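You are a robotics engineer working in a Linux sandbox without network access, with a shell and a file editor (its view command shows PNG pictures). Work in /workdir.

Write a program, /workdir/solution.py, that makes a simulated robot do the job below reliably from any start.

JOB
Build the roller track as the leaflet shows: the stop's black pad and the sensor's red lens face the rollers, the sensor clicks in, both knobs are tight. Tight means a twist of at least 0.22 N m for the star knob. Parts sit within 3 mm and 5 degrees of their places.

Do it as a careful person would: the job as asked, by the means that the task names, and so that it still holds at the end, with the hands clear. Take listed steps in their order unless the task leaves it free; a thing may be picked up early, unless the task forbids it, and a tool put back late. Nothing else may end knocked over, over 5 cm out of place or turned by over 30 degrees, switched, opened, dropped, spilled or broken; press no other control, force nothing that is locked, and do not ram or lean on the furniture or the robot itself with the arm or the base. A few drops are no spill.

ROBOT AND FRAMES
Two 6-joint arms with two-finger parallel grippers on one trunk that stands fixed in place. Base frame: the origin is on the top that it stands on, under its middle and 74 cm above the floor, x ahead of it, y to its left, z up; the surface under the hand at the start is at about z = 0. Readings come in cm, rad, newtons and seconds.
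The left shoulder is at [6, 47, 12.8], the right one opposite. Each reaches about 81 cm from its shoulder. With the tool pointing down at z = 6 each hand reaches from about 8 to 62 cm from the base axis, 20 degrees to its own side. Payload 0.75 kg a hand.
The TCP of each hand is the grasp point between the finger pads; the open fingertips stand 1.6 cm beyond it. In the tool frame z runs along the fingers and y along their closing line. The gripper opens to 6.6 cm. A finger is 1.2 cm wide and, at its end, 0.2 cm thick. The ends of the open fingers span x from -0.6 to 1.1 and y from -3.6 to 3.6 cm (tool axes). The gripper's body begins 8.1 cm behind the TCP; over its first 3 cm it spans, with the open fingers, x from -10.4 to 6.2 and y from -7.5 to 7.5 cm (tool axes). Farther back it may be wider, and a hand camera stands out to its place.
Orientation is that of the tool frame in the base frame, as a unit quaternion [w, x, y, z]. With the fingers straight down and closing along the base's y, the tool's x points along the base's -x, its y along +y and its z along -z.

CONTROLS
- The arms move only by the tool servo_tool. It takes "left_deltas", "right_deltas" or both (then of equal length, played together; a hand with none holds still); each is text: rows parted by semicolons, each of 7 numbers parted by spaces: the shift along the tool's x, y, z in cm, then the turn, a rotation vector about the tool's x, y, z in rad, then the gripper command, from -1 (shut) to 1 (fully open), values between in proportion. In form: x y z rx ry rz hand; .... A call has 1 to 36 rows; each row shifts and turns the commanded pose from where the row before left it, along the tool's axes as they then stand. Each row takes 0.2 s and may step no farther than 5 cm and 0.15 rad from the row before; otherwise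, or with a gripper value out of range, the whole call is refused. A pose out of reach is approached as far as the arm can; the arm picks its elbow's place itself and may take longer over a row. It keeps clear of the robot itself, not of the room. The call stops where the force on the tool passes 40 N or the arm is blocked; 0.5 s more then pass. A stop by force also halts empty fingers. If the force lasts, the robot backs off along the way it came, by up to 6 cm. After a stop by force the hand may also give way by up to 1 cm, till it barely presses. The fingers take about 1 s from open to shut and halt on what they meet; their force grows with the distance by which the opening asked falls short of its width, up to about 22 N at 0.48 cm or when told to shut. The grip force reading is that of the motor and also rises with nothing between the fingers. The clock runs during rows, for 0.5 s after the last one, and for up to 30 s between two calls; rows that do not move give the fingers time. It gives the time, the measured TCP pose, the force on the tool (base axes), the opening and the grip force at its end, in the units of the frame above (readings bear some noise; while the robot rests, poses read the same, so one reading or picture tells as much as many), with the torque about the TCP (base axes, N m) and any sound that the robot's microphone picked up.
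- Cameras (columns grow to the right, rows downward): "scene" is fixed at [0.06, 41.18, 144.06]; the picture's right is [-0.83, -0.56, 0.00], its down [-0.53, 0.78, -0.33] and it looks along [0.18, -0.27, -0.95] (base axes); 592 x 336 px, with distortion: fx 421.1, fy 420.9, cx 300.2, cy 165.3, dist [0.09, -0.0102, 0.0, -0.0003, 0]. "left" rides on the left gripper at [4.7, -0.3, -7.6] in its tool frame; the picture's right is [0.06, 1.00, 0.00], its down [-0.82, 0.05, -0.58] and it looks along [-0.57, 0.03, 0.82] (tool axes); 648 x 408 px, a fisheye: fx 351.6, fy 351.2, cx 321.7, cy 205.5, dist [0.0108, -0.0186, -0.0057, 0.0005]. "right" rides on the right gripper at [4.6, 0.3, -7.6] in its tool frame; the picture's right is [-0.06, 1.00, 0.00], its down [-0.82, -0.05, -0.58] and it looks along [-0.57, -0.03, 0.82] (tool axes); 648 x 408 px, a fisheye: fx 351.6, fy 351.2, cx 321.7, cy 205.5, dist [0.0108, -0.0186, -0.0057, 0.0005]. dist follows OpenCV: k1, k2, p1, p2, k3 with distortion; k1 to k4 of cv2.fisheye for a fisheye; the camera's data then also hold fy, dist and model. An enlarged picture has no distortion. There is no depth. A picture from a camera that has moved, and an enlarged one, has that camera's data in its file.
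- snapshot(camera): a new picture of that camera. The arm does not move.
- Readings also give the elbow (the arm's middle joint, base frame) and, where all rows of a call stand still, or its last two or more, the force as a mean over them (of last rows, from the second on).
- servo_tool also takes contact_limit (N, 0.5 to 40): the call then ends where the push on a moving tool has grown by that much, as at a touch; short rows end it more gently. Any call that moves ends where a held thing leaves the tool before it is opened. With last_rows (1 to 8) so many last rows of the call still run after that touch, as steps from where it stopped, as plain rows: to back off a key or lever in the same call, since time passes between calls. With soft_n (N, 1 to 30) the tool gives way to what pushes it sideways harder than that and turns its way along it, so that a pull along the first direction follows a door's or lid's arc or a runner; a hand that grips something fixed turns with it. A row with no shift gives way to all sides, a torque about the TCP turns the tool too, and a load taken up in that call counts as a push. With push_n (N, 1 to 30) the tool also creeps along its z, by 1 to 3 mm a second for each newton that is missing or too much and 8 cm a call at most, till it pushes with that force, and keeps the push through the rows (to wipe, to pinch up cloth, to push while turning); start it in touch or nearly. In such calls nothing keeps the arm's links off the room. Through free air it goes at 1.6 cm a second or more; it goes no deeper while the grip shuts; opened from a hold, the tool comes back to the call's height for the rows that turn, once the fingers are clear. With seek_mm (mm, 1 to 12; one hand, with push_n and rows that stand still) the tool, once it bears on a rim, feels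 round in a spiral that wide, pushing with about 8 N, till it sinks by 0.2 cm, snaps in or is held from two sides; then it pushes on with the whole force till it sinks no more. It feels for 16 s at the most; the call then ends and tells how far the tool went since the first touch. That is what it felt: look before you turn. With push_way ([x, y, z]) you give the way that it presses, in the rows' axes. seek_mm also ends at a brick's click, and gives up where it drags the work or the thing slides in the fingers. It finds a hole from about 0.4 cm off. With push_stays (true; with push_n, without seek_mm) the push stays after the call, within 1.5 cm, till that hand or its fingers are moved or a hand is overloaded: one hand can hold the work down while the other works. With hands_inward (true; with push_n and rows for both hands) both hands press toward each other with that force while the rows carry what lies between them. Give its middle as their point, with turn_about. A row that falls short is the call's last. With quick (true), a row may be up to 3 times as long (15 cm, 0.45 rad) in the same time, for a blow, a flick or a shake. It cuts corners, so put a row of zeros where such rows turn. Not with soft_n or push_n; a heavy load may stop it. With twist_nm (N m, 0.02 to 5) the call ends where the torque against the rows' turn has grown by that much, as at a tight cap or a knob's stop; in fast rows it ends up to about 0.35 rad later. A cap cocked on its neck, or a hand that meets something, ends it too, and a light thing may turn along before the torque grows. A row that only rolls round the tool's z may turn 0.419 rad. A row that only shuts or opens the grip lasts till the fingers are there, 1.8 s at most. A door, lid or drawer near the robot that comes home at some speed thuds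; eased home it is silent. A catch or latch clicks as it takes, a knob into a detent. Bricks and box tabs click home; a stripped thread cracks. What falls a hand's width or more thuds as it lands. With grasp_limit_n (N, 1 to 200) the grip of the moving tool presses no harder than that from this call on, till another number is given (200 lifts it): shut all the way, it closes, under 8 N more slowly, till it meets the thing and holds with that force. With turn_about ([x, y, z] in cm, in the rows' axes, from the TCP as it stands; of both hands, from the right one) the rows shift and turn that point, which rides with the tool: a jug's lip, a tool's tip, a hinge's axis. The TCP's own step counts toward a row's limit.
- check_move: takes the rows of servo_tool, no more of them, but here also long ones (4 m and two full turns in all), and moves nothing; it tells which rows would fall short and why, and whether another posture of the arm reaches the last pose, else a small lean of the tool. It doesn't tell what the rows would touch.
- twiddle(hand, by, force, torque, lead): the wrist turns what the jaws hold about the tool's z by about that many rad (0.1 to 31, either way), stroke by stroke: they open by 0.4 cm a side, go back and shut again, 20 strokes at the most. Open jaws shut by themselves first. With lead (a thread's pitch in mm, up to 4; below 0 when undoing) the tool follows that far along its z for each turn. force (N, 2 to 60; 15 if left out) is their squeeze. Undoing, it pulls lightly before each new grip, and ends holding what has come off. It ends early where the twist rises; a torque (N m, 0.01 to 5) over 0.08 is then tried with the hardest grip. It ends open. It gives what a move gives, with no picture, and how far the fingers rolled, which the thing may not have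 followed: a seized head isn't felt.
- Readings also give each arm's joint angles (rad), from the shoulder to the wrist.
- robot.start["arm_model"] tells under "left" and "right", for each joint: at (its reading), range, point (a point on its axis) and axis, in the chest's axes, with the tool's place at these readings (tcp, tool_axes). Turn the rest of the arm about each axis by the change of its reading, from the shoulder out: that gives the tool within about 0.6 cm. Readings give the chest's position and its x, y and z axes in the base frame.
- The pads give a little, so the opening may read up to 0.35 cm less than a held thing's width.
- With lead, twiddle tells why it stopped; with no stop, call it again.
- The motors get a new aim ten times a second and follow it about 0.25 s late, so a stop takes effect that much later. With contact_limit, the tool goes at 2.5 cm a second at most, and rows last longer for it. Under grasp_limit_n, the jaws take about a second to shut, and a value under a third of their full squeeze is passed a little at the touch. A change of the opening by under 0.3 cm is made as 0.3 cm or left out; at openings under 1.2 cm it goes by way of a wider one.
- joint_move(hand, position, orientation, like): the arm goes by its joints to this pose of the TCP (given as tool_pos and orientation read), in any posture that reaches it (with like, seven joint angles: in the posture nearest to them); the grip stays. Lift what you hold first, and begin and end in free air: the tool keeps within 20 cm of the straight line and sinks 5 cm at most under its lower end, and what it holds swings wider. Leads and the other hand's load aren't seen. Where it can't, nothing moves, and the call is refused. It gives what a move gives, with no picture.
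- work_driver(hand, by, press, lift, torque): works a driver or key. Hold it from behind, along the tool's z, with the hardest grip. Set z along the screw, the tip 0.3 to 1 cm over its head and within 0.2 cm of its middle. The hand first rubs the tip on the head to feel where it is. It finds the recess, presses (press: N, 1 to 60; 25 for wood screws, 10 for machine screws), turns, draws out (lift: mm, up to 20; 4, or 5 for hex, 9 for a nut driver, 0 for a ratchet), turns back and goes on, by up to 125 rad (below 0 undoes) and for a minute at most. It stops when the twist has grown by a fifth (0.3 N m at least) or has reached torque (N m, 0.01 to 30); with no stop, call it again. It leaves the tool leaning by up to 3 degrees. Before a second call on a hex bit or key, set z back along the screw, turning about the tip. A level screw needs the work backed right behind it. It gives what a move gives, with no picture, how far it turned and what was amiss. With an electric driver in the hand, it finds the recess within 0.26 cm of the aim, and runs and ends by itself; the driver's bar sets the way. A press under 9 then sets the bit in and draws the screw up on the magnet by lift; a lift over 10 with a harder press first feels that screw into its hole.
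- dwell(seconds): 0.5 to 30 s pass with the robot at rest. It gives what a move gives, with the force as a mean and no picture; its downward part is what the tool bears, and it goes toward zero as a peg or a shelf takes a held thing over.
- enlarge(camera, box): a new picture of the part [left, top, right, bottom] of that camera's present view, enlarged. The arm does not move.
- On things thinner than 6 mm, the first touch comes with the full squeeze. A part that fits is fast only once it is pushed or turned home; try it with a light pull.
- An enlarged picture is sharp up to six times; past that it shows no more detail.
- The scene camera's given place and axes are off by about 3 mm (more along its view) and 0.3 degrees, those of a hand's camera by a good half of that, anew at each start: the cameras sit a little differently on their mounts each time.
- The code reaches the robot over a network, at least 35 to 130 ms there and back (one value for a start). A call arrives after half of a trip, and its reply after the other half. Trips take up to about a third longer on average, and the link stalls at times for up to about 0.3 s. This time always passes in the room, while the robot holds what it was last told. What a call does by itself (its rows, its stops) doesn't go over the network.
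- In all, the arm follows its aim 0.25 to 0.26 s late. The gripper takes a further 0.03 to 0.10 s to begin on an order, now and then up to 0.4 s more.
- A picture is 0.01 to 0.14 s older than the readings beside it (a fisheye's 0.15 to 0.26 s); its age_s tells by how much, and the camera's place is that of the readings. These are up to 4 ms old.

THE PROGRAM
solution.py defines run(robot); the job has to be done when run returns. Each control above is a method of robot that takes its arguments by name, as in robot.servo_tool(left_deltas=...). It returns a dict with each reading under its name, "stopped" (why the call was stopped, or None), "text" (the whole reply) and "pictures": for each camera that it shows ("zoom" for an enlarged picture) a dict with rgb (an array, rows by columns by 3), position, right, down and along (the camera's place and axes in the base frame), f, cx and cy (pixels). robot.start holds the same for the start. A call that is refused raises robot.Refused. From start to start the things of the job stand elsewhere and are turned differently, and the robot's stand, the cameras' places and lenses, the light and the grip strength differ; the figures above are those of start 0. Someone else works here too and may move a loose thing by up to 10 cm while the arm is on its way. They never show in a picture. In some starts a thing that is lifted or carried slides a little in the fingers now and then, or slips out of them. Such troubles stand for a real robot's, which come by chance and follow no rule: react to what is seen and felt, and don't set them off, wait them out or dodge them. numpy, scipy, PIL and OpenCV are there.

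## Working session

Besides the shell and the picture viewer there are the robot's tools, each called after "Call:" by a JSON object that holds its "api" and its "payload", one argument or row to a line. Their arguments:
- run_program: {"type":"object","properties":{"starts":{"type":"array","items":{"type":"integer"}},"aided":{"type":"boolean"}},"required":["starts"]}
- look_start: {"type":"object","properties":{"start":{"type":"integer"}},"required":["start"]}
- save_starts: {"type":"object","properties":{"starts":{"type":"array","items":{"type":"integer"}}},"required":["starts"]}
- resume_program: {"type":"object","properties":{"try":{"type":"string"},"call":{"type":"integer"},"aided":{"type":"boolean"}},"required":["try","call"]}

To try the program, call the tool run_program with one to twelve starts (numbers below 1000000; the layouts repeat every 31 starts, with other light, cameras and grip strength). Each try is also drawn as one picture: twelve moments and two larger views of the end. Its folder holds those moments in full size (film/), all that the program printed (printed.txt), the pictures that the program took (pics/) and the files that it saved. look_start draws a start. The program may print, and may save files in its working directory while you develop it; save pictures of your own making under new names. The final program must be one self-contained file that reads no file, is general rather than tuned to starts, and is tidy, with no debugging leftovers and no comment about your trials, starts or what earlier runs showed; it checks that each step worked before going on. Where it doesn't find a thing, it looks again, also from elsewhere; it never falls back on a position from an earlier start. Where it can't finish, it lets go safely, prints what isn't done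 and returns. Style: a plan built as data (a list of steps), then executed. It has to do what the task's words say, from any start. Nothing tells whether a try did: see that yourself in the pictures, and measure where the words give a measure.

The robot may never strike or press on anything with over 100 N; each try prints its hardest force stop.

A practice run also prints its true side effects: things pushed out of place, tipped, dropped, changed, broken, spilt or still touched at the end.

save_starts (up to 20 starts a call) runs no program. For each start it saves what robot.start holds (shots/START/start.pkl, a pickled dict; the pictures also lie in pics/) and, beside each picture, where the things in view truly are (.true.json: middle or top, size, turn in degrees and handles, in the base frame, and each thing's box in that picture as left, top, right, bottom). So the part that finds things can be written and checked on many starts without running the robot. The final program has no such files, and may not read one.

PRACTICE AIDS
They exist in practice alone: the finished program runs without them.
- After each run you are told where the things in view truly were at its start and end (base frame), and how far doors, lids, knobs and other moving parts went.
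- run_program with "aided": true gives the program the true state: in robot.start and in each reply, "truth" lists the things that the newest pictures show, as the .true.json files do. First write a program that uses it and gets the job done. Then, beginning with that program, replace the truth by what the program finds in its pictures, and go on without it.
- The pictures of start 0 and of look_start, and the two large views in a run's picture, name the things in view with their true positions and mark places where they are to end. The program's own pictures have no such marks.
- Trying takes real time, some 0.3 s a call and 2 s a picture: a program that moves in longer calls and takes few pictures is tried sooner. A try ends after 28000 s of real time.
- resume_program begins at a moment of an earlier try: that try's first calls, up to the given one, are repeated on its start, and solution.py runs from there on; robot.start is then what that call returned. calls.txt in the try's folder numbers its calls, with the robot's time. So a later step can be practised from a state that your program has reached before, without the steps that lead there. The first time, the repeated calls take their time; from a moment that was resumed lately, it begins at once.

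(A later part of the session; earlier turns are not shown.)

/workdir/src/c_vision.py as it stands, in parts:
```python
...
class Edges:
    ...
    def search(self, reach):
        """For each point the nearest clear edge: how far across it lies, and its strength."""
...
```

Call:
{"api": "run_program", "payload": {
  "starts": [70,95,42,126,130,132,135,125,131,129,128,133],
  "aided": true
}}

```text
start 70: the program ran to its end; ended at 115 s after 70 calls; force stops 0; side effects: none; picture: runs/032_start70/film.png
truly, at the start (base frame, cm): track frame middle [35.6, 3.7, 3.2], turned -88.0 degrees; steel roller middle [31.6, 37.4, 2.2], turned -87.0 degrees; steel roller middle [24.5, -22.5, 2.2], turned -91.0 degrees; steel roller middle [32.1, 26.2, 2.2], turned -87.0 degrees; steel roller middle [24.4, -33.7, 2.2], turned -91.0 degrees; brake roller middle [31.9, 31.8, 2.2], turned -87.0 degrees; brake roller middle [24.5, -28.1, 2.2], turned -91.0 degrees; end stop middle [41.6, -48.2, 2.5], turned -68.0 degrees; guide rail middle [53.4, 23.8, 0.8], turned -93.0 degrees; guide rail middle [54.0, -6.5, 0.8], turned -95.0 degrees; star knob middle [21.5, 45.5, 1.3], turned -108.0 degrees; star knob middle [43.5, 50.5, 1.3], turned -91.0 degrees; photo sensor middle [61.4, -27.5, 1.0], turned -147.0 degrees; roller cradle middle [24.5, -28.2, 1.3], turned -91.0 degrees; roller cradle middle [31.9, 31.7, 1.3], turned -87.0 degrees; leaflet middle [68.4, 6.1, 13.3], turned -91.0 degrees
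truly, at the end (base frame, cm): track frame middle [35.6, 3.7, 3.2], turned -88.0 degrees; steel roller middle [31.6, 37.4, 2.2], turned -87.0 degrees; steel roller middle [24.5, -22.5, 2.2], turned -91.0 degrees; steel roller middle [32.1, 26.2, 2.2], turned -87.0 degrees; steel roller middle [24.4, -33.7, 2.2], turned -91.0 degrees; brake roller middle [31.9, 31.8, 2.2], turned -87.0 degrees; brake roller middle [24.5, -28.1, 2.2], turned -91.0 degrees; end stop middle [41.6, -48.2, 2.5], turned -68.0 degrees; guide rail middle [53.4, 23.8, 0.8], turned -93.0 degrees; guide rail middle [54.0, -6.5, 0.8], turned -95.0 degrees; star knob middle [21.5, 45.5, 1.3], turned -108.0 degrees; star knob middle [43.5, 50.5, 1.3], turned -91.0 degrees; photo sensor middle [61.4, -27.5, 1.0], turned -147.0 degrees; roller cradle middle [31.9, 31.7, 1.3], turned -87.0 degrees; roller cradle middle [24.5, -28.2, 1.3], turned -91.0 degrees
The roller track is built.

start 95: the program ran to its end; ended at 94 s after 50 calls; force stops 0; side effects: none; picture: runs/032_start95/film.png
truly, at the start (base frame, cm): track frame middle [29.1, 2.5, 3.2], turned -89.0 degrees; steel roller middle [32.1, 35.8, 2.2], turned -85.0 degrees; steel roller middle [28.3, -23.0, 2.2], turned -96.0 degrees; steel roller middle [33.1, 24.6, 2.2], turned -85.0 degrees; steel roller middle [27.3, -34.1, 2.2], turned -96.0 degrees; brake roller middle [32.6, 30.2, 2.2], turned -85.0 degrees; brake roller middle [27.8, -28.5, 2.2], turned -96.0 degrees; end stop middle [38.6, -41.2, 2.5], turned 92.0 degrees; guide rail middle [50.8, 29.0, 0.8], turned -84.0 degrees; guide rail middle [48.7, -12.4, 0.8], turned -98.0 degrees; star knob middle [34.7, 47.3, 1.3], turned 57.0 degrees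; star knob middle [60.6, 30.1, 1.3], turned -120.0 degrees; photo sensor middle [47.8, -35.2, 1.0], turned 100.0 degrees; roller cradle middle [27.8, -28.6, 1.3], turned -96.0 degrees; roller cradle middle [32.6, 30.1, 1.3], turned -85.0 degrees; leaflet middle [67.7, 1.2, 13.3], turned -89.0 degrees
truly, at the end (base frame, cm): track frame middle [29.1, 2.5, 3.2], turned -89.0 degrees; steel roller middle [32.1, 35.8, 2.2], turned -85.0 degrees; steel roller middle [28.3, -23.0, 2.2], turned -96.0 degrees; steel roller middle [33.1, 24.6, 2.2], turned -85.0 degrees; steel roller middle [27.3, -34.1, 2.2], turned -96.0 degrees; brake roller middle [32.6, 30.2, 2.2], turned -85.0 degrees; brake roller middle [27.8, -28.5, 2.2], turned -96.0 degrees; end stop middle [38.6, -41.2, 2.5], turned 92.0 degrees; guide rail middle [50.8, 29.0, 0.8], turned -84.0 degrees; guide rail middle [48.7, -12.4, 0.8], turned -98.0 degrees; star knob middle [34.7, 47.3, 1.3], turned 57.0 degrees; star knob middle [60.6, 30.1, 1.3], turned -120.0 degrees; photo sensor middle [47.8, -35.2, 1.0], turned 100.0 degrees; roller cradle middle [32.6, 30.1, 1.3], turned -85.0 degrees; roller cradle middle [27.8, -28.6, 1.3], turned -96.0 degrees
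The roller track is built.

start 42: the program ran to its end; ended at 108 s after 62 calls; force stops 0; side effects: none; picture: runs/032_start42/film.png
truly, at the start (base frame, cm): track frame middle [28.1, -6.9, 3.2], turned -83.0 degrees; steel roller middle [29.5, 27.2, 2.2], turned -90.0 degrees; steel roller middle [32.7, -34.2, 2.2], turned -89.0 degrees; steel roller middle [29.5, 16.0, 2.2], turned -90.0 degrees; steel roller middle [32.9, -45.4, 2.2], turned -89.0 degrees; brake roller middle [29.5, 21.6, 2.2], turned -90.0 degrees; brake roller middle [32.8, -39.8, 2.2], turned -89.0 degrees; end stop middle [38.9, -59.5, 2.5], turned 105.0 degrees; guide rail middle [48.9, 34.4, 0.8], turned -80.0 degrees; guide rail middle [49.9, -19.5, 0.8], turned -100.0 degrees; star knob middle [27.2, 38.6, 1.3], turned -33.0 degrees; star knob middle [31.4, 46.8, 1.3], turned 0.0 degrees; photo sensor middle [51.7, -39.3, 1.0], turned 30.0 degrees; roller cradle middle [32.8, -39.8, 1.3], turned -89.0 degrees; roller cradle middle [29.5, 21.5, 1.3], turned -90.0 degrees; leaflet middle [63.9, -7.0, 13.3], turned -90.0 degrees
truly, at the end (base frame, cm): track frame middle [28.1, -6.9, 3.2], turned -83.0 degrees; steel roller middle [29.5, 27.2, 2.2], turned -90.0 degrees; steel roller middle [32.7, -34.2, 2.2], turned -89.0 degrees; steel roller middle [29.5, 16.0, 2.2], turned -90.0 degrees; steel roller middle [32.9, -45.4, 2.2], turned -89.0 degrees; brake roller middle [29.5, 21.6, 2.2], turned -90.0 degrees; brake roller middle [32.8, -39.8, 2.2], turned -89.0 degrees; end stop middle [38.9, -59.5, 2.5], turned 105.0 degrees; guide rail middle [48.9, 34.4, 0.8], turned -80.0 degrees; guide rail middle [49.9, -19.5, 0.8], turned -100.0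 degrees; star knob middle [27.2, 38.6, 1.3], turned -33.0 degrees; star knob middle [31.4, 46.8, 1.3], turned 0.0 degrees; photo sensor middle [51.7, -39.3, 1.0], turned 30.0 degrees; roller cradle middle [32.8, -39.8, 1.3], turned -89.0 degrees; roller cradle middle [29.5, 21.5, 1.3], turned -90.0 degrees
The roller track is built.

start 126: the program ran to its end; ended at 100 s after 53 calls; force stops 0; side effects: none; picture: runs/032_start126/film.png
truly, at the start (base frame, cm): track frame middle [29.1, 2.5, 3.2], turned -89.0 degrees; steel roller middle [32.1, 35.8, 2.2], turned -85.0 degrees; steel roller middle [28.3, -23.0, 2.2], turned -96.0 degrees; steel roller middle [33.1, 24.6, 2.2], turned -85.0 degrees; steel roller middle [27.3, -34.1, 2.2], turned -96.0 degrees; brake roller middle [32.6, 30.2, 2.2], turned -85.0 degrees; brake roller middle [27.8, -28.5, 2.2], turned -96.0 degrees; end stop middle [38.6, -41.2, 2.5], turned 92.0 degrees; guide rail middle [50.8, 29.0, 0.8], turned -84.0 degrees; guide rail middle [48.7, -12.4, 0.8], turned -98.0 degrees; star knob middle [34.7, 47.3, 1.3], turned 57.0 degrees; star knob middle [60.6, 30.1, 1.3], turned -120.0 degrees; photo sensor middle [47.8, -35.2, 1.0], turned 100.0 degrees; roller cradle middle [27.8, -28.6, 1.3], turned -96.0 degrees; roller cradle middle [32.6, 30.1, 1.3], turned -85.0 degrees; leaflet middle [67.7, 1.2, 13.3], turned -89.0 degrees
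truly, at the end (base frame, cm): track frame middle [29.1, 2.5, 3.2], turned -89.0 degrees; steel roller middle [32.1, 35.8, 2.2], turned -85.0 degrees; steel roller middle [28.3, -23.0, 2.2], turned -96.0 degrees; steel roller middle [33.1, 24.6, 2.2], turned -85.0 degrees; steel roller middle [27.3, -34.1, 2.2], turned -96.0 degrees; brake roller middle [32.6, 30.2, 2.2], turned -85.0 degrees; brake roller middle [27.8, -28.5, 2.2], turned -96.0 degrees; end stop middle [38.6, -41.2, 2.5], turned 92.0 degrees; guide rail middle [50.8, 29.0, 0.8], turned -84.0 degrees; guide rail middle [48.7, -12.4, 0.8], turned -98.0 degrees; star knob middle [34.7, 47.3, 1.3], turned 57.0 degrees; star knob middle [60.6, 30.1, 1.3], turned -120.0 degrees; photo sensor middle [47.8, -35.2, 1.0], turned 100.0 degrees; roller cradle middle [32.6, 30.1, 1.3], turned -85.0 degrees; roller cradle middle [27.8, -28.6, 1.3], turned -96.0 degrees
The roller track is built.

start 130: the program ran to its end; ended at 105 s after 54 calls; force stops 0; side effects: none; picture: runs/032_start130/film.png
truly, at the start (base frame, cm): track frame middle [29.2, 8.7, 3.2], turned -10.0 degrees; steel roller middle [36.5, 43.8, 2.2], turned -96.0 degrees; steel roller middle [30.5, -13.4, 2.2], turned -93.0 degrees; steel roller middle [35.4, 32.6, 2.2], turned -96.0 degrees; steel roller middle [29.8, -24.6, 2.2], turned -93.0 degrees; brake roller middle [36.0, 38.2, 2.2], turned -96.0 degrees; brake roller middle [30.2, -19.0, 2.2], turned -93.0 degrees; end stop middle [27.5, -34.6, 2.5], turned -92.0 degrees; guide rail middle [52.5, 34.4, 0.8], turned 92.0 degrees; guide rail middle [52.3, 0.5, 0.8], turned -97.0 degrees; star knob middle [42.5, 51.2, 1.3], turned -10.0 degrees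; star knob middle [59.4, 41.3, 1.3], turned -104.0 degrees; photo sensor middle [51.2, -36.5, 1.0], turned 14.0 degrees; roller cradle middle [30.2, -19.0, 1.3], turned -93.0 degrees; roller cradle middle [36.0, 38.1, 1.3], turned -96.0 degrees; leaflet middle [67.0, 11.9, 13.3], turned -92.0 degrees
truly, at the end (base frame, cm): track frame middle [29.2, 8.7, 3.2], turned -10.0 degrees; steel roller middle [36.5, 43.8, 2.2], turned -96.0 degrees; steel roller middle [30.5, -13.4, 2.2], turned -93.0 degrees; steel roller middle [35.4, 32.6, 2.2], turned -96.0 degrees; steel roller middle [29.8, -24.6, 2.2], turned -93.0 degrees; brake roller middle [36.0, 38.2, 2.2], turned -96.0 degrees; brake roller middle [30.2, -19.0, 2.2], turned -93.0 degrees; end stop middle [27.5, -34.6, 2.5], turned -92.0 degrees; guide rail middle [52.5, 34.4, 0.8], turned 92.0 degrees; guide rail middle [52.3, 0.5, 0.8], turned -97.0 degrees; star knob middle [42.5, 51.2, 1.3], turned -10.0 degrees; star knob middle [59.4, 41.3, 1.3], turned -104.0 degrees; photo sensor middle [51.2, -36.5, 1.0], turned 14.0 degrees; roller cradle middle [36.0, 38.1, 1.3], turned -96.0 degrees; roller cradle middle [30.2, -19.0, 1.3], turned -93.0 degrees
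The roller track is built.

start 132: the program ran to its end; ended at 113 s after 59 calls; force stops 0; side effects: none; picture: runs/032_start132/film.png
truly, at the start (base frame, cm): track frame middle [35.6, 3.7, 3.2], turned -88.0 degrees; steel roller middle [31.6, 37.4, 2.2], turned -87.0 degrees; steel roller middle [24.5, -22.5, 2.2], turned -91.0 degrees; steel roller middle [32.1, 26.2, 2.2], turned -87.0 degrees; steel roller middle [24.4, -33.7, 2.2], turned -91.0 degrees; brake roller middle [31.9, 31.8, 2.2], turned -87.0 degrees; brake roller middle [24.5, -28.1, 2.2], turned -91.0 degrees; end stop middle [41.6, -48.2, 2.5], turned -68.0 degrees; guide rail middle [53.4, 23.8, 0.8], turned -93.0 degrees; guide rail middle [54.0, -6.5, 0.8], turned -95.0 degrees; star knob middle [21.5, 45.5, 1.3], turned -108.0 degrees; star knob middle [43.5, 50.5, 1.3], turned -91.0 degrees; photo sensor middle [61.4, -27.5, 1.0], turned -147.0 degrees; roller cradle middle [24.5, -28.2, 1.3], turned -91.0 degrees; roller cradle middle [31.9, 31.7, 1.3], turned -87.0 degrees; leaflet middle [68.4, 6.1, 13.3], turned -91.0 degrees
truly, at the end (base frame, cm): track frame middle [35.6, 3.7, 3.2], turned -88.0 degrees; steel roller middle [31.6, 37.4, 2.2], turned -87.0 degrees; steel roller middle [24.5, -22.5, 2.2], turned -91.0 degrees; steel roller middle [32.1, 26.2, 2.2], turned -87.0 degrees; steel roller middle [24.4, -33.7, 2.2], turned -91.0 degrees; brake roller middle [31.9, 31.8, 2.2], turned -87.0 degrees; brake roller middle [24.5, -28.1, 2.2], turned -91.0 degrees; end stop middle [41.6, -48.2, 2.5], turned -68.0 degrees; guide rail middle [53.4, 23.8, 0.8], turned -93.0 degrees; guide rail middle [54.0, -6.5, 0.8], turned -95.0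 degrees; star knob middle [21.5, 45.5, 1.3], turned -108.0 degrees; star knob middle [43.5, 50.5, 1.3], turned -91.0 degrees; photo sensor middle [61.4, -27.5, 1.0], turned -147.0 degrees; roller cradle middle [31.9, 31.7, 1.3], turned -87.0 degrees; roller cradle middle [24.5, -28.2, 1.3], turned -91.0 degrees
The roller track is built.

start 135: the program ran to its end; ended at 184 s after 99 calls; force stops 0; side effects: none; picture: runs/032_start135/film.png
truly, at the start (base frame, cm): track frame middle [28.1, -6.9, 3.2], turned -83.0 degrees; steel roller middle [29.5, 27.2, 2.2], turned -90.0 degrees; steel roller middle [32.7, -34.2, 2.2], turned -89.0 degrees; steel roller middle [29.5, 16.0, 2.2], turned -90.0 degrees; steel roller middle [32.9, -45.4, 2.2], turned -89.0 degrees; brake roller middle [29.5, 21.6, 2.2], turned -90.0 degrees; brake roller middle [32.8, -39.8, 2.2], turned -89.0 degrees; end stop middle [38.9, -59.5, 2.5], turned 105.0 degrees; guide rail middle [48.9, 34.4, 0.8], turned -80.0 degrees; guide rail middle [49.9, -19.5, 0.8], turned -100.0 degrees; star knob middle [27.2, 38.5, 1.3], turned -33.0 degrees; star knob middle [31.4, 46.8, 1.3], turned 0.0 degrees; photo sensor middle [51.7, -39.3, 1.0], turned 30.0 degrees; roller cradle middle [29.5, 21.5, 1.3], turned -90.0 degrees; roller cradle middle [32.8, -39.8, 1.3], turned -89.0 degrees; leaflet middle [63.9, -7.0, 13.3], turned -90.0 degrees
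truly, at the end (base frame, cm): track frame middle [28.1, -6.9, 3.2], turned -83.0 degrees; steel roller middle [29.5, 27.2, 2.2], turned -90.0 degrees; steel roller middle [32.7, -34.2, 2.2], turned -89.0 degrees; steel roller middle [29.5, 16.0, 2.2], turned -90.0 degrees; steel roller middle [32.9, -45.4, 2.2], turned -89.0 degrees; brake roller middle [29.5, 21.6, 2.2], turned -90.0 degrees; brake roller middle [32.8, -39.8, 2.2], turned -89.0 degrees; end stop middle [38.9, -59.5, 2.5], turned 105.0 degrees; guide rail middle [48.9, 34.4, 0.8], turned -80.0 degrees; guide rail middle [49.9, -19.5, 0.8], turned -100.0 degrees; star knob middle [27.2, 38.5, 1.3], turned -33.0 degrees; star knob middle [31.4, 46.8, 1.3], turned 0.0 degrees; photo sensor middle [51.7, -39.3, 1.0], turned 30.0 degrees; roller cradle middle [32.8, -39.8, 1.3], turned -89.0 degrees; roller cradle middle [29.5, 21.5, 1.3], turned -90.0 degrees
The roller track is built.

start 125: the program ran to its end; ended at 143 s after 79 calls; force stops 0; side effects: none; picture: runs/032_start125/film.png
truly, at the start (base frame, cm): track frame middle [27.0, 3.8, 3.2], turned -3.0 degrees; steel roller middle [34.8, 34.6, 2.2], turned -89.0 degrees; steel roller middle [36.0, -18.1, 2.2], turned -89.0 degrees; steel roller middle [35.1, 23.4, 2.2], turned -89.0 degrees; steel roller middle [36.1, -29.3, 2.2], turned -89.0 degrees; brake roller middle [35.0, 29.0, 2.2], turned -89.0 degrees; brake roller middle [36.0, -23.7, 2.2], turned -89.0 degrees; end stop middle [40.6, -46.9, 2.5], turned -171.0 degrees; guide rail middle [54.6, 44.0, 0.8], turned -7.0 degrees; guide rail middle [51.9, -15.6, 0.8], turned 93.0 degrees; star knob middle [53.7, 33.6, 1.3], turned -86.0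 degrees; star knob middle [53.2, 25.2, 1.3], turned 102.0 degrees; photo sensor middle [61.9, -34.9, 1.0], turned 66.0 degrees; roller cradle middle [36.0, -23.7, 1.3], turned -89.0 degrees; roller cradle middle [35.0, 28.9, 1.3], turned -89.0 degrees; leaflet middle [68.7, 5.3, 13.3], turned -92.0 degrees
truly, at the end (base frame, cm): track frame middle [27.0, 3.8, 3.2], turned -3.0 degrees; steel roller middle [34.8, 34.6, 2.2], turned -89.0 degrees; steel roller middle [36.0, -18.1, 2.2], turned -89.0 degrees; steel roller middle [35.1, 23.4, 2.2], turned -89.0 degrees; steel roller middle [36.1, -29.3, 2.2], turned -89.0 degrees; brake roller middle [35.0, 29.0, 2.2], turned -89.0 degrees; brake roller middle [36.0, -23.7, 2.2], turned -89.0 degrees; end stop middle [40.6, -46.9, 2.5], turned -171.0 degrees; guide rail middle [54.6, 44.0, 0.8], turned -7.0 degrees; guide rail middle [51.9, -15.6, 0.8], turned 93.0 degrees; star knob middle [53.7, 33.6, 1.3], turned -86.0 degrees; star knob middle [53.2, 25.2, 1.3], turned 102.0 degrees; photo sensor middle [61.9, -34.9, 1.0], turned 66.0 degrees; roller cradle middle [35.0, 28.9, 1.3], turned -89.0 degrees; roller cradle middle [36.0, -23.7, 1.3], turned -89.0 degrees
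The roller track is built.

start 131: the program ran to its end; ended at 141 s after 76 calls; force stops 0; side effects: none; picture: runs/032_start131/film.png
truly, at the start (base frame, cm): track frame middle [31.2, -8.2, 3.2], turned -89.0 degrees; steel roller middle [38.3, 30.3, 2.2], turned -92.0 degrees; steel roller middle [34.5, -29.8, 2.2], turned -90.0 degrees; steel roller middle [38.0, 19.1, 2.2], turned -92.0 degrees; steel roller middle [34.5, -41.0, 2.2], turned -90.0 degrees; brake roller middle [38.1, 24.7, 2.2], turned -92.0 degrees; brake roller middle [34.5, -35.4, 2.2], turned -90.0 degrees; end stop middle [38.2, -56.8, 2.5], turned -67.0 degrees; guide rail middle [53.8, 11.3, 0.8], turned -89.0 degrees; guide rail middle [53.3, -22.7, 0.8], turned 99.0 degrees; star knob middle [34.7, 38.1, 1.3], turned -103.0 degrees; star knob middle [41.6, 43.0, 1.3], turned -134.0 degrees; photo sensor middle [60.7, -38.0, 1.0], turned -3.0 degrees; roller cradle middle [34.5, -35.5, 1.3], turned -90.0 degrees; roller cradle middle [38.1, 24.7, 1.3], turned -92.0 degrees; leaflet middle [68.9, -7.0, 13.3], turned -90.0 degrees
truly, at the end (base frame, cm): track frame middle [31.2, -8.2, 3.2], turned -89.0 degrees; steel roller middle [38.3, 30.3, 2.2], turned -92.0 degrees; steel roller middle [34.5, -29.8, 2.2], turned -90.0 degrees; steel roller middle [38.0, 19.1, 2.2], turned -92.0 degrees; steel roller middle [34.5, -41.0, 2.2], turned -90.0 degrees; brake roller middle [38.1, 24.7, 2.2], turned -92.0 degrees; brake roller middle [34.5, -35.4, 2.2], turned -90.0 degrees; end stop middle [38.2, -56.8, 2.5], turned -67.0 degrees; guide rail middle [53.8, 11.3, 0.8], turned -89.0 degrees; guide rail middle [53.3, -22.7, 0.8], turned 99.0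 degrees; star knob middle [34.7, 38.1, 1.3], turned -103.0 degrees; star knob middle [41.6, 43.0, 1.3], turned -134.0 degrees; photo sensor middle [60.7, -38.0, 1.0], turned -3.0 degrees; roller cradle middle [34.5, -35.5, 1.3], turned -90.0 degrees; roller cradle middle [38.1, 24.7, 1.3], turned -92.0 degrees
The roller track is built.

start 129: the program ran to its end; ended at 106 s after 57 calls; force stops 0; side effects: none; picture: runs/032_start129/film.png
truly, at the start (base frame, cm): track frame middle [32.1, -6.9, 3.2], turned -94.0 degrees; steel roller middle [35.9, 27.9, 2.2], turned -88.0 degrees; steel roller middle [33.4, -29.2, 2.2], turned -87.0 degrees; steel roller middle [36.4, 16.7, 2.2], turned -88.0 degrees; steel roller middle [34.1, -40.4, 2.2], turned -87.0 degrees; brake roller middle [36.1, 22.3, 2.2], turned -88.0 degrees; brake roller middle [33.7, -34.8, 2.2], turned -87.0 degrees; end stop middle [29.1, -57.7, 2.5], turned 78.0 degrees; guide rail middle [54.4, 11.1, 0.8], turned -91.0 degrees; guide rail middle [50.8, -25.8, 0.8], turned -89.0 degrees; star knob middle [36.4, 36.2, 1.3], turned -118.0 degrees; star knob middle [17.7, 33.9, 1.3], turned -91.0 degrees; photo sensor middle [64.3, -34.5, 1.0], turned 50.0 degrees; roller cradle middle [36.1, 22.2, 1.3], turned -88.0 degrees; roller cradle middle [33.7, -34.9, 1.3], turned -87.0 degrees; leaflet middle [67.9, 3.6, 13.3], turned -93.0 degrees
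truly, at the end (base frame, cm): track frame middle [32.1, -6.9, 3.2], turned -94.0 degrees; steel roller middle [35.9, 27.9, 2.2], turned -88.0 degrees; steel roller middle [33.4, -29.2, 2.2], turned -87.0 degrees; steel roller middle [36.4, 16.7, 2.2], turned -88.0 degrees; steel roller middle [34.1, -40.4, 2.2], turned -87.0 degrees; brake roller middle [36.1, 22.3, 2.2], turned -88.0 degrees; brake roller middle [33.7, -34.8, 2.2], turned -87.0 degrees; end stop middle [29.1, -57.7, 2.5], turned 78.0 degrees; guide rail middle [54.4, 11.1, 0.8], turned -91.0 degrees; guide rail middle [50.8, -25.8, 0.8], turned -89.0 degrees; star knob middle [36.4, 36.2, 1.3], turned -118.0 degrees; star knob middle [17.7, 33.9, 1.3], turned -91.0 degrees; photo sensor middle [64.3, -34.5, 1.0], turned 50.0 degrees; roller cradle middle [33.7, -34.9, 1.3], turned -87.0 degrees; roller cradle middle [36.1, 22.2, 1.3], turned -88.0 degrees
The roller track is built.

start 128: the program ran to its end; ended at 114 s after 59 calls; force stops 0; side effects: none; picture: runs/032_start128/film.png
truly, at the start (base frame, cm): track frame middle [27.4, -6.7, 3.2], turned -162.0 degrees; steel roller middle [23.0, 27.3, 2.2], turned -90.0 degrees; steel roller middle [35.2, -31.7, 2.2], turned -83.0 degrees; steel roller middle [22.9, 16.1, 2.2], turned -90.0 degrees; steel roller middle [36.5, -42.9, 2.2], turned -83.0 degrees; brake roller middle [22.9, 21.7, 2.2], turned -90.0 degrees; brake roller middle [35.8, -37.3, 2.2], turned -83.0 degrees; end stop middle [30.6, -55.2, 2.5], turned 78.0 degrees; guide rail middle [54.0, 15.2, 0.8], turned -86.0 degrees; guide rail middle [53.3, -24.8, 0.8], turned -85.0 degrees; star knob middle [48.6, 42.8, 1.3], turned 67.0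 degrees; star knob middle [38.5, 41.8, 1.3], turned 121.0 degrees; photo sensor middle [64.5, -35.4, 1.0], turned -84.0 degrees; roller cradle middle [35.8, -37.4, 1.3], turned -83.0 degrees; roller cradle middle [22.9, 21.6, 1.3], turned -90.0 degrees; leaflet middle [68.6, -6.4, 13.3], turned -93.0 degrees
truly, at the end (base frame, cm): track frame middle [27.4, -6.7, 3.2], turned -162.0 degrees; steel roller middle [23.0, 27.3, 2.2], turned -90.0 degrees; steel roller middle [35.2, -31.7, 2.2], turned -83.0 degrees; steel roller middle [22.9, 16.1, 2.2], turned -90.0 degrees; steel roller middle [36.5, -42.9, 2.2], turned -83.0 degrees; brake roller middle [22.9, 21.7, 2.2], turned -90.0 degrees; brake roller middle [35.8, -37.3, 2.2], turned -83.0 degrees; end stop middle [30.6, -55.2, 2.5], turned 78.0 degrees; guide rail middle [54.0, 15.2, 0.8], turned -86.0 degrees; guide rail middle [53.3, -24.8, 0.8], turned -85.0 degrees; star knob middle [48.6, 42.8, 1.3], turned 67.0 degrees; star knob middle [38.5, 41.8, 1.3], turned 121.0 degrees; photo sensor middle [64.5, -35.4, 1.0], turned -84.0 degrees; roller cradle middle [35.8, -37.4, 1.3], turned -83.0 degrees; roller cradle middle [22.9, 21.6, 1.3], turned -90.0 degrees
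The roller track is built.

start 133: the program ran to its end; ended at 116 s after 67 calls; force stops 0; side effects: none; picture: runs/032_start133/film.png
truly, at the start (base frame, cm): track frame middle [33.3, 5.3, 3.2], turned -90.0 degrees; steel roller middle [30.6, 40.2, 2.2], turned -90.0 degrees; steel roller middle [32.7, -19.5, 2.2], turned -88.0 degrees; steel roller middle [30.7, 29.0, 2.2], turned -90.0 degrees; steel roller middle [33.1, -30.7, 2.2], turned -88.0 degrees; brake roller middle [30.7, 34.6, 2.2], turned -90.0 degrees; brake roller middle [32.9, -25.1, 2.2], turned -88.0 degrees; end stop middle [28.4, -45.1, 2.5], turned -125.0 degrees; guide rail middle [58.1, 36.2, 0.8], turned -112.0 degrees; guide rail middle [51.6, 1.0, 0.8], turned -87.0 degrees; star knob middle [35.0, 50.0, 1.3], turned 17.0 degrees; star knob middle [44.9, 47.6, 1.3], turned 176.0 degrees; photo sensor middle [51.3, -24.3, 1.0], turned -151.0 degrees; roller cradle middle [30.7, 34.6, 1.3], turned -90.0 degrees; roller cradle middle [32.9, -25.1, 1.3], turned -88.0 degrees; leaflet middle [68.8, 0.0, 13.3], turned -88.0 degrees
truly, at the end (base frame, cm): track frame middle [33.3, 5.3, 3.2], turned -90.0 degrees; steel roller middle [30.6, 40.2, 2.2], turned -90.0 degrees; steel roller middle [32.7, -19.5, 2.2], turned -88.0 degrees; steel roller middle [30.7, 29.0, 2.2], turned -90.0 degrees; steel roller middle [33.1, -30.7, 2.2], turned -88.0 degrees; brake roller middle [30.7, 34.6, 2.2], turned -90.0 degrees; brake roller middle [32.9, -25.1, 2.2], turned -88.0 degrees; end stop middle [28.4, -45.1, 2.5], turned -125.0 degrees; guide rail middle [58.1, 36.2, 0.8], turned -112.0 degrees; guide rail middle [51.6, 1.0, 0.8], turned -87.0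 degrees; star knob middle [35.0, 50.0, 1.3], turned 17.0 degrees; star knob middle [44.9, 47.6, 1.3], turned 176.0 degrees; photo sensor middle [51.3, -24.3, 1.0], turned -151.0 degrees; roller cradle middle [30.7, 34.6, 1.3], turned -90.0 degrees; roller cradle middle [32.9, -25.1, 1.3], turned -88.0 degrees
The roller track is built.
```

```bash
cd /workdir; cat > dev/surv.py <<'E'
import glob,re,sys,numpy as np
for d in sorted(glob.glob('runs/'+sys.argv[1]+'*')):
    L=open(d+'/dev.log').read().split('\n'); end=[i for i,l in enumerate(L) if ' real ' in l][0]; L=L[:end+1]
    es=[];bad=[]
    for l in L:
        m=re.match(r'\d+\|\d+    ([a-z ]+) \[.*e\[\s*(\S+)\s+(\S+)\s+(\S+?)\s*\]',l)
        if m:
            es.append([float(x) for x in m.groups()[1:]])
            r=np.subtract(es[-1],es[0])
            if np.linalg.norm(r)>0.6: bad.append((m[1],r.round(1).tolist()))
    no=[(re.search(r'x\S+ ([a-z ]+) m',l)[1][:5],float(re.search(r' m(\d\S+)',l)[1])) for l in L if re.search(r'fit#\d+ no',l)]
    ok=sorted((float(re.search(r' m(\d\S+)',l)[1]),re.search(r'x\S+ ([a-z ]+) m',l)[1][:5]) for l in L if re.search(r'fit#\d+  ',l))
    print(d[5:],L[end].split(' ',1)[1],'n',len(es),bad,'| rejected',len(no),sorted(no,key=lambda x:-x[1])[:3],'| weakest',ok[:2])
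E
python3 dev/surv.py 032
```

```text
032_start125 real 165s cpu 24s pics 40 n 16 [] | rejected 8 [('cradl', 0.65), ('cradl', 0.65), ('steel', 0.62)] | weakest [(0.74, 'star '), (0.77, 'cradl')]
032_start126 real 129s cpu 18s pics 26 n 15 [] | rejected 1 [('steel', 0.68)] | weakest [(0.73, 'steel'), (0.75, 'steel')]
032_start128 real 137s cpu 18s pics 28 n 15 [] | rejected 2 [('steel', 0.7), ('bench', 0.38)] | weakest [(0.76, 'cradl'), (0.82, 'steel')]
032_start129 real 122s cpu 18s pics 27 n 15 [] | rejected 1 [('bench', 0.39)] | weakest [(0.76, 'senso'), (0.79, 'cradl')]
032_start130 real 138s cpu 21s pics 26 n 15 [] | rejected 3 [('star ', 0.1), ('star ', 0.1), ('star ', 0.09)] | weakest [(0.77, 'cradl'), (0.79, 'end s')]
032_start131 real 170s cpu 32s pics 39 n 15 [] | rejected 10 [('bench', 0.71), ('end s', 0.65), ('end s', 0.65)] | weakest [(0.73, 'steel'), (0.77, 'cradl')]
032_start132 real 145s cpu 21s pics 29 n 15 [('end stop', [0.6, 0.1, -0.0])] | rejected 3 [('cradl', 0.62), ('end s', 0.59), ('cradl', 0.38)] | weakest [(0.74, 'senso'), (0.8, 'cradl')]
032_start133 real 151s cpu 24s pics 35 n 15 [] | rejected 10 [('cradl', 0.67), ('cradl', 0.67), ('brake', 0.66)] | weakest [(0.87, 'end s'), (0.87, 'steel')]
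032_start135 real 198s cpu 36s pics 50 n 15 [] | rejected 12 [('end s', 0.67), ('end s', 0.67), ('end s', 0.67)] | weakest [(0.73, 'steel'), (0.74, 'cradl')]
032_start42 real 143s cpu 21s pics 31 n 15 [] | rejected 6 [('steel', 0.65), ('steel', 0.65), ('steel', 0.63)] | weakest [(0.73, 'end s'), (0.79, 'cradl')]
032_start70 real 177s cpu 25s pics 40 n 15 [] | rejected 14 [('brake', 0.66), ('cradl', 0.61), ('cradl', 0.6)] | weakest [(0.74, 'star '), (0.75, 'steel')]
032_start95 real 130s cpu 16s pics 24 n 15 [] | rejected 0 [] | weakest [(0.76, 'cradl'), (0.82, 'end s')]
```

```bash
cd /workdir; grep -H -E 'fit#[0-9]+ no' runs/032*/dev.log | grep -E 'm0\.[5-9]' | sed 's/runs.032_//; s/.dev.log//' | cut -c1-130; grep -E "^[0-9]+\|[0-9]+    " runs/032_start125/dev.log | head -17
```

```text
start125:37|78 fit#11 no scene z x0.7 cradle m0.65 n399 d0.43/0.9 e[0.5 0.2 0. ]
start125:50|95 fit#24 no left z x1.7 steel roller m0.62 n209 d0.26/0.2 e[ 0.19 -0.07 -0.  ]
start125:52|95 fit#25 no scene z x0.7 cradle m0.65 n399 d0.44/0.9 e[ 0.5 -0.3  0. ]
start125:60|108 fit#30 no right z x0.6 brake roller m0.55 n203 d0.05/0.1 e[0.15 0.15 0.  ]
start126:41|79 fit#16 no scene z x0.3 steel roller m0.68 n107 d0.04/0.0 e[0.22 0.43 0.  ]
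start128:43|84 fit#17 no scene z x0.4 steel roller m0.70 n101 d0.07/0.1 e[-0.08 -0.05 -0.  ]
start131:53|96 fit#27 no left z x0.8 end stop m0.50 n374 d0.18/1.9 e[ 0.31 88.95  0.  ]
start131:59|108 fit#29 no right  x0.2 bench m0.71 n27 d0.09/0.1 
start131:72|131 fit#33 no right z x3.4 end stop m0.65 n271 d2.80/1.0 e[2.74 0.44 0.  ]
start131:75|131 fit#35 no scene z x0.9 end stop m0.65 n218 d0.48/2.1 e[-2.76 -2.06  0.  ]
start132:38|76 fit#12 no scene z x0.7 cradle m0.62 n372 d0.49/0.1 e[-0.9  0.8  0. ]
start132:42|76 fit#21 no scene z x1.1 end stop m0.59 n268 d0.60/2.6 e[-11.6   83.54   0.  ]
start133:7|14 fit#1 no scene z x0.8 frame m0.51 n403 d0.62/0.4 e[ -2.2  -19.05   0.  ]
start133:14|23 fit#5 no left z x2.0 frame m0.50 n629 d0.91/2.4 e[ -3.7  -20.05   0.  ]
start133:45|80 fit#16 no scene z x0.9 cradle m0.67 n358 d0.29/0.8 e[-0.4 -0.4  0. ]
start133:59|94 fit#30 no scene z x0.5 cradle m0.67 n357 d0.16/0.8 e[-0.4 -0.4  0. ]
start133:64|109 fit#33 no right z x0.5 brake roller m0.66 n206 d0.04/0.0 e[-0.57 -0.13 -0.  ]
start135:46|78 fit#23 no scene z x0.8 end stop m0.67 n158 d0.67/0.1 e[-8.9  88.16  0.  ]
start135:54|96 fit#28 no scene z x0.3 end stop m0.67 n152 d0.19/0.2 e[-9.4  87.84  0.  ]
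start135:60|106 fit#29 no scene z x0.8 end stop m0.66 n158 d0.68/0.2 e[-8.9  87.84  0.  ]
start135:67|117 fit#31 no scene z x0.8 end stop m0.67 n158 d0.68/0.2 e[-8.9  87.84  0.  ]
start135:72|130 fit#32 no right z x0.7 end stop m0.60 n326 d0.20/0.2 e[3.14 0.85 0.  ]
start135:75|130 fit#34 no scene z x0.8 end stop m0.66 n158 d0.68/0.2 e[-8.9  87.84  0.  ]
start135:86|155 fit#35 no scene z x0.8 end stop m0.67 n158 d0.68/0.1 e[-8.9  88.16  0.  ]
start135:93|166 fit#37 no scene z x0.8 end stop m0.67 n158 d0.68/0.2 e[-8.9  87.84  0.  ]
start42:43|76 fit#17 no scene z x0.4 steel roller m0.63 n71 d0.03/0.2 e[ 0.09 -0.37 -0.  ]
start42:43|76 fit#18 no scene z x0.3 steel roller m0.65 n100 d0.05/0.0 e[ 0.17 -0.37  0.  ]
start42:54|90 fit#28 no scene z x0.4 steel roller m0.61 n71 d0.03/0.2 e[ 0.07 -0.36 -0.  ]
start42:54|90 fit#29 no scene z x0.3 steel roller m0.65 n100 d0.05/0.0 e[ 0.15 -0.36  0.  ]
start70:37|74 fit#11 no scene z x0.6 cradle m0.60 n350 d0.32/0.7 e[-0.5  0.2  0. ]
start70:56|87 fit#29 no scene z x0.5 cradle m0.61 n350 d0.29/0.7 e[-0.5  0.2  0. ]
start70:65|108 fit#37 no right z x0.6 brake roller m0.66 n215 d0.05/0.0 e[-0.5   0.08  0.  ]
78|139    frame [27.11  3.76  3.26] -3 e[ 0.11 -0.07 -0.  ]
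78|139    cradle [35.11 28.93  1.3 ] 91 e[0.11 0.03 0.  ]
78|139    cradle [ 36.16 -23.56   1.3 ] 91 e[0.16 0.14 0.  ]
78|139    brake roller [34.77 28.94  2.2 ] 91 e[-0.23 -0.06 -0.  ]
78|139    brake roller [ 36.1  -23.58   2.2 ] 91 e[0.1  0.12 0.  ]
78|139    steel roller [35.24 23.34  2.2 ] 91 e[ 0.14 -0.06  0.  ]
78|139    steel roller [ 36.27 -29.14   2.2 ] 91 e[ 0.17  0.16 -0.  ]
78|139    steel roller [ 36.1  -17.94   2.2 ] 91 e[0.1  0.16 0.  ]
78|139    steel roller [35.   34.54  2.2 ] 91 e[ 0.2  -0.06 -0.  ]
78|139    leaflet [69.09  5.1  13.25] -2 e[ 0.39 -0.2  -0.05]
78|139    bench [17.4   4.81 50.  ] -0 
78|139    guide rail [ 51.95 -15.67   0.78] 93 e[ 0.05 -0.07 -0.02]
78|139    guide rail [54.89 43.97  0.78] 173 e[ 0.29 -0.03 -0.02]
78|139    end stop [ 40.64 -46.77   2.5 ] -171 e[ 0.04  0.13 -0.  ]
78|139    sensor [ 61.85 -34.8    1.01] 66 e[-0.05  0.1   0.01]
78|139    star knob [53.39 25.14  1.25] 42 e[ 0.19 -0.06 -0.05]
78|139    star knob [53.87 33.56  1.25] 34 e[ 0.17 -0.04 -0.05]
```

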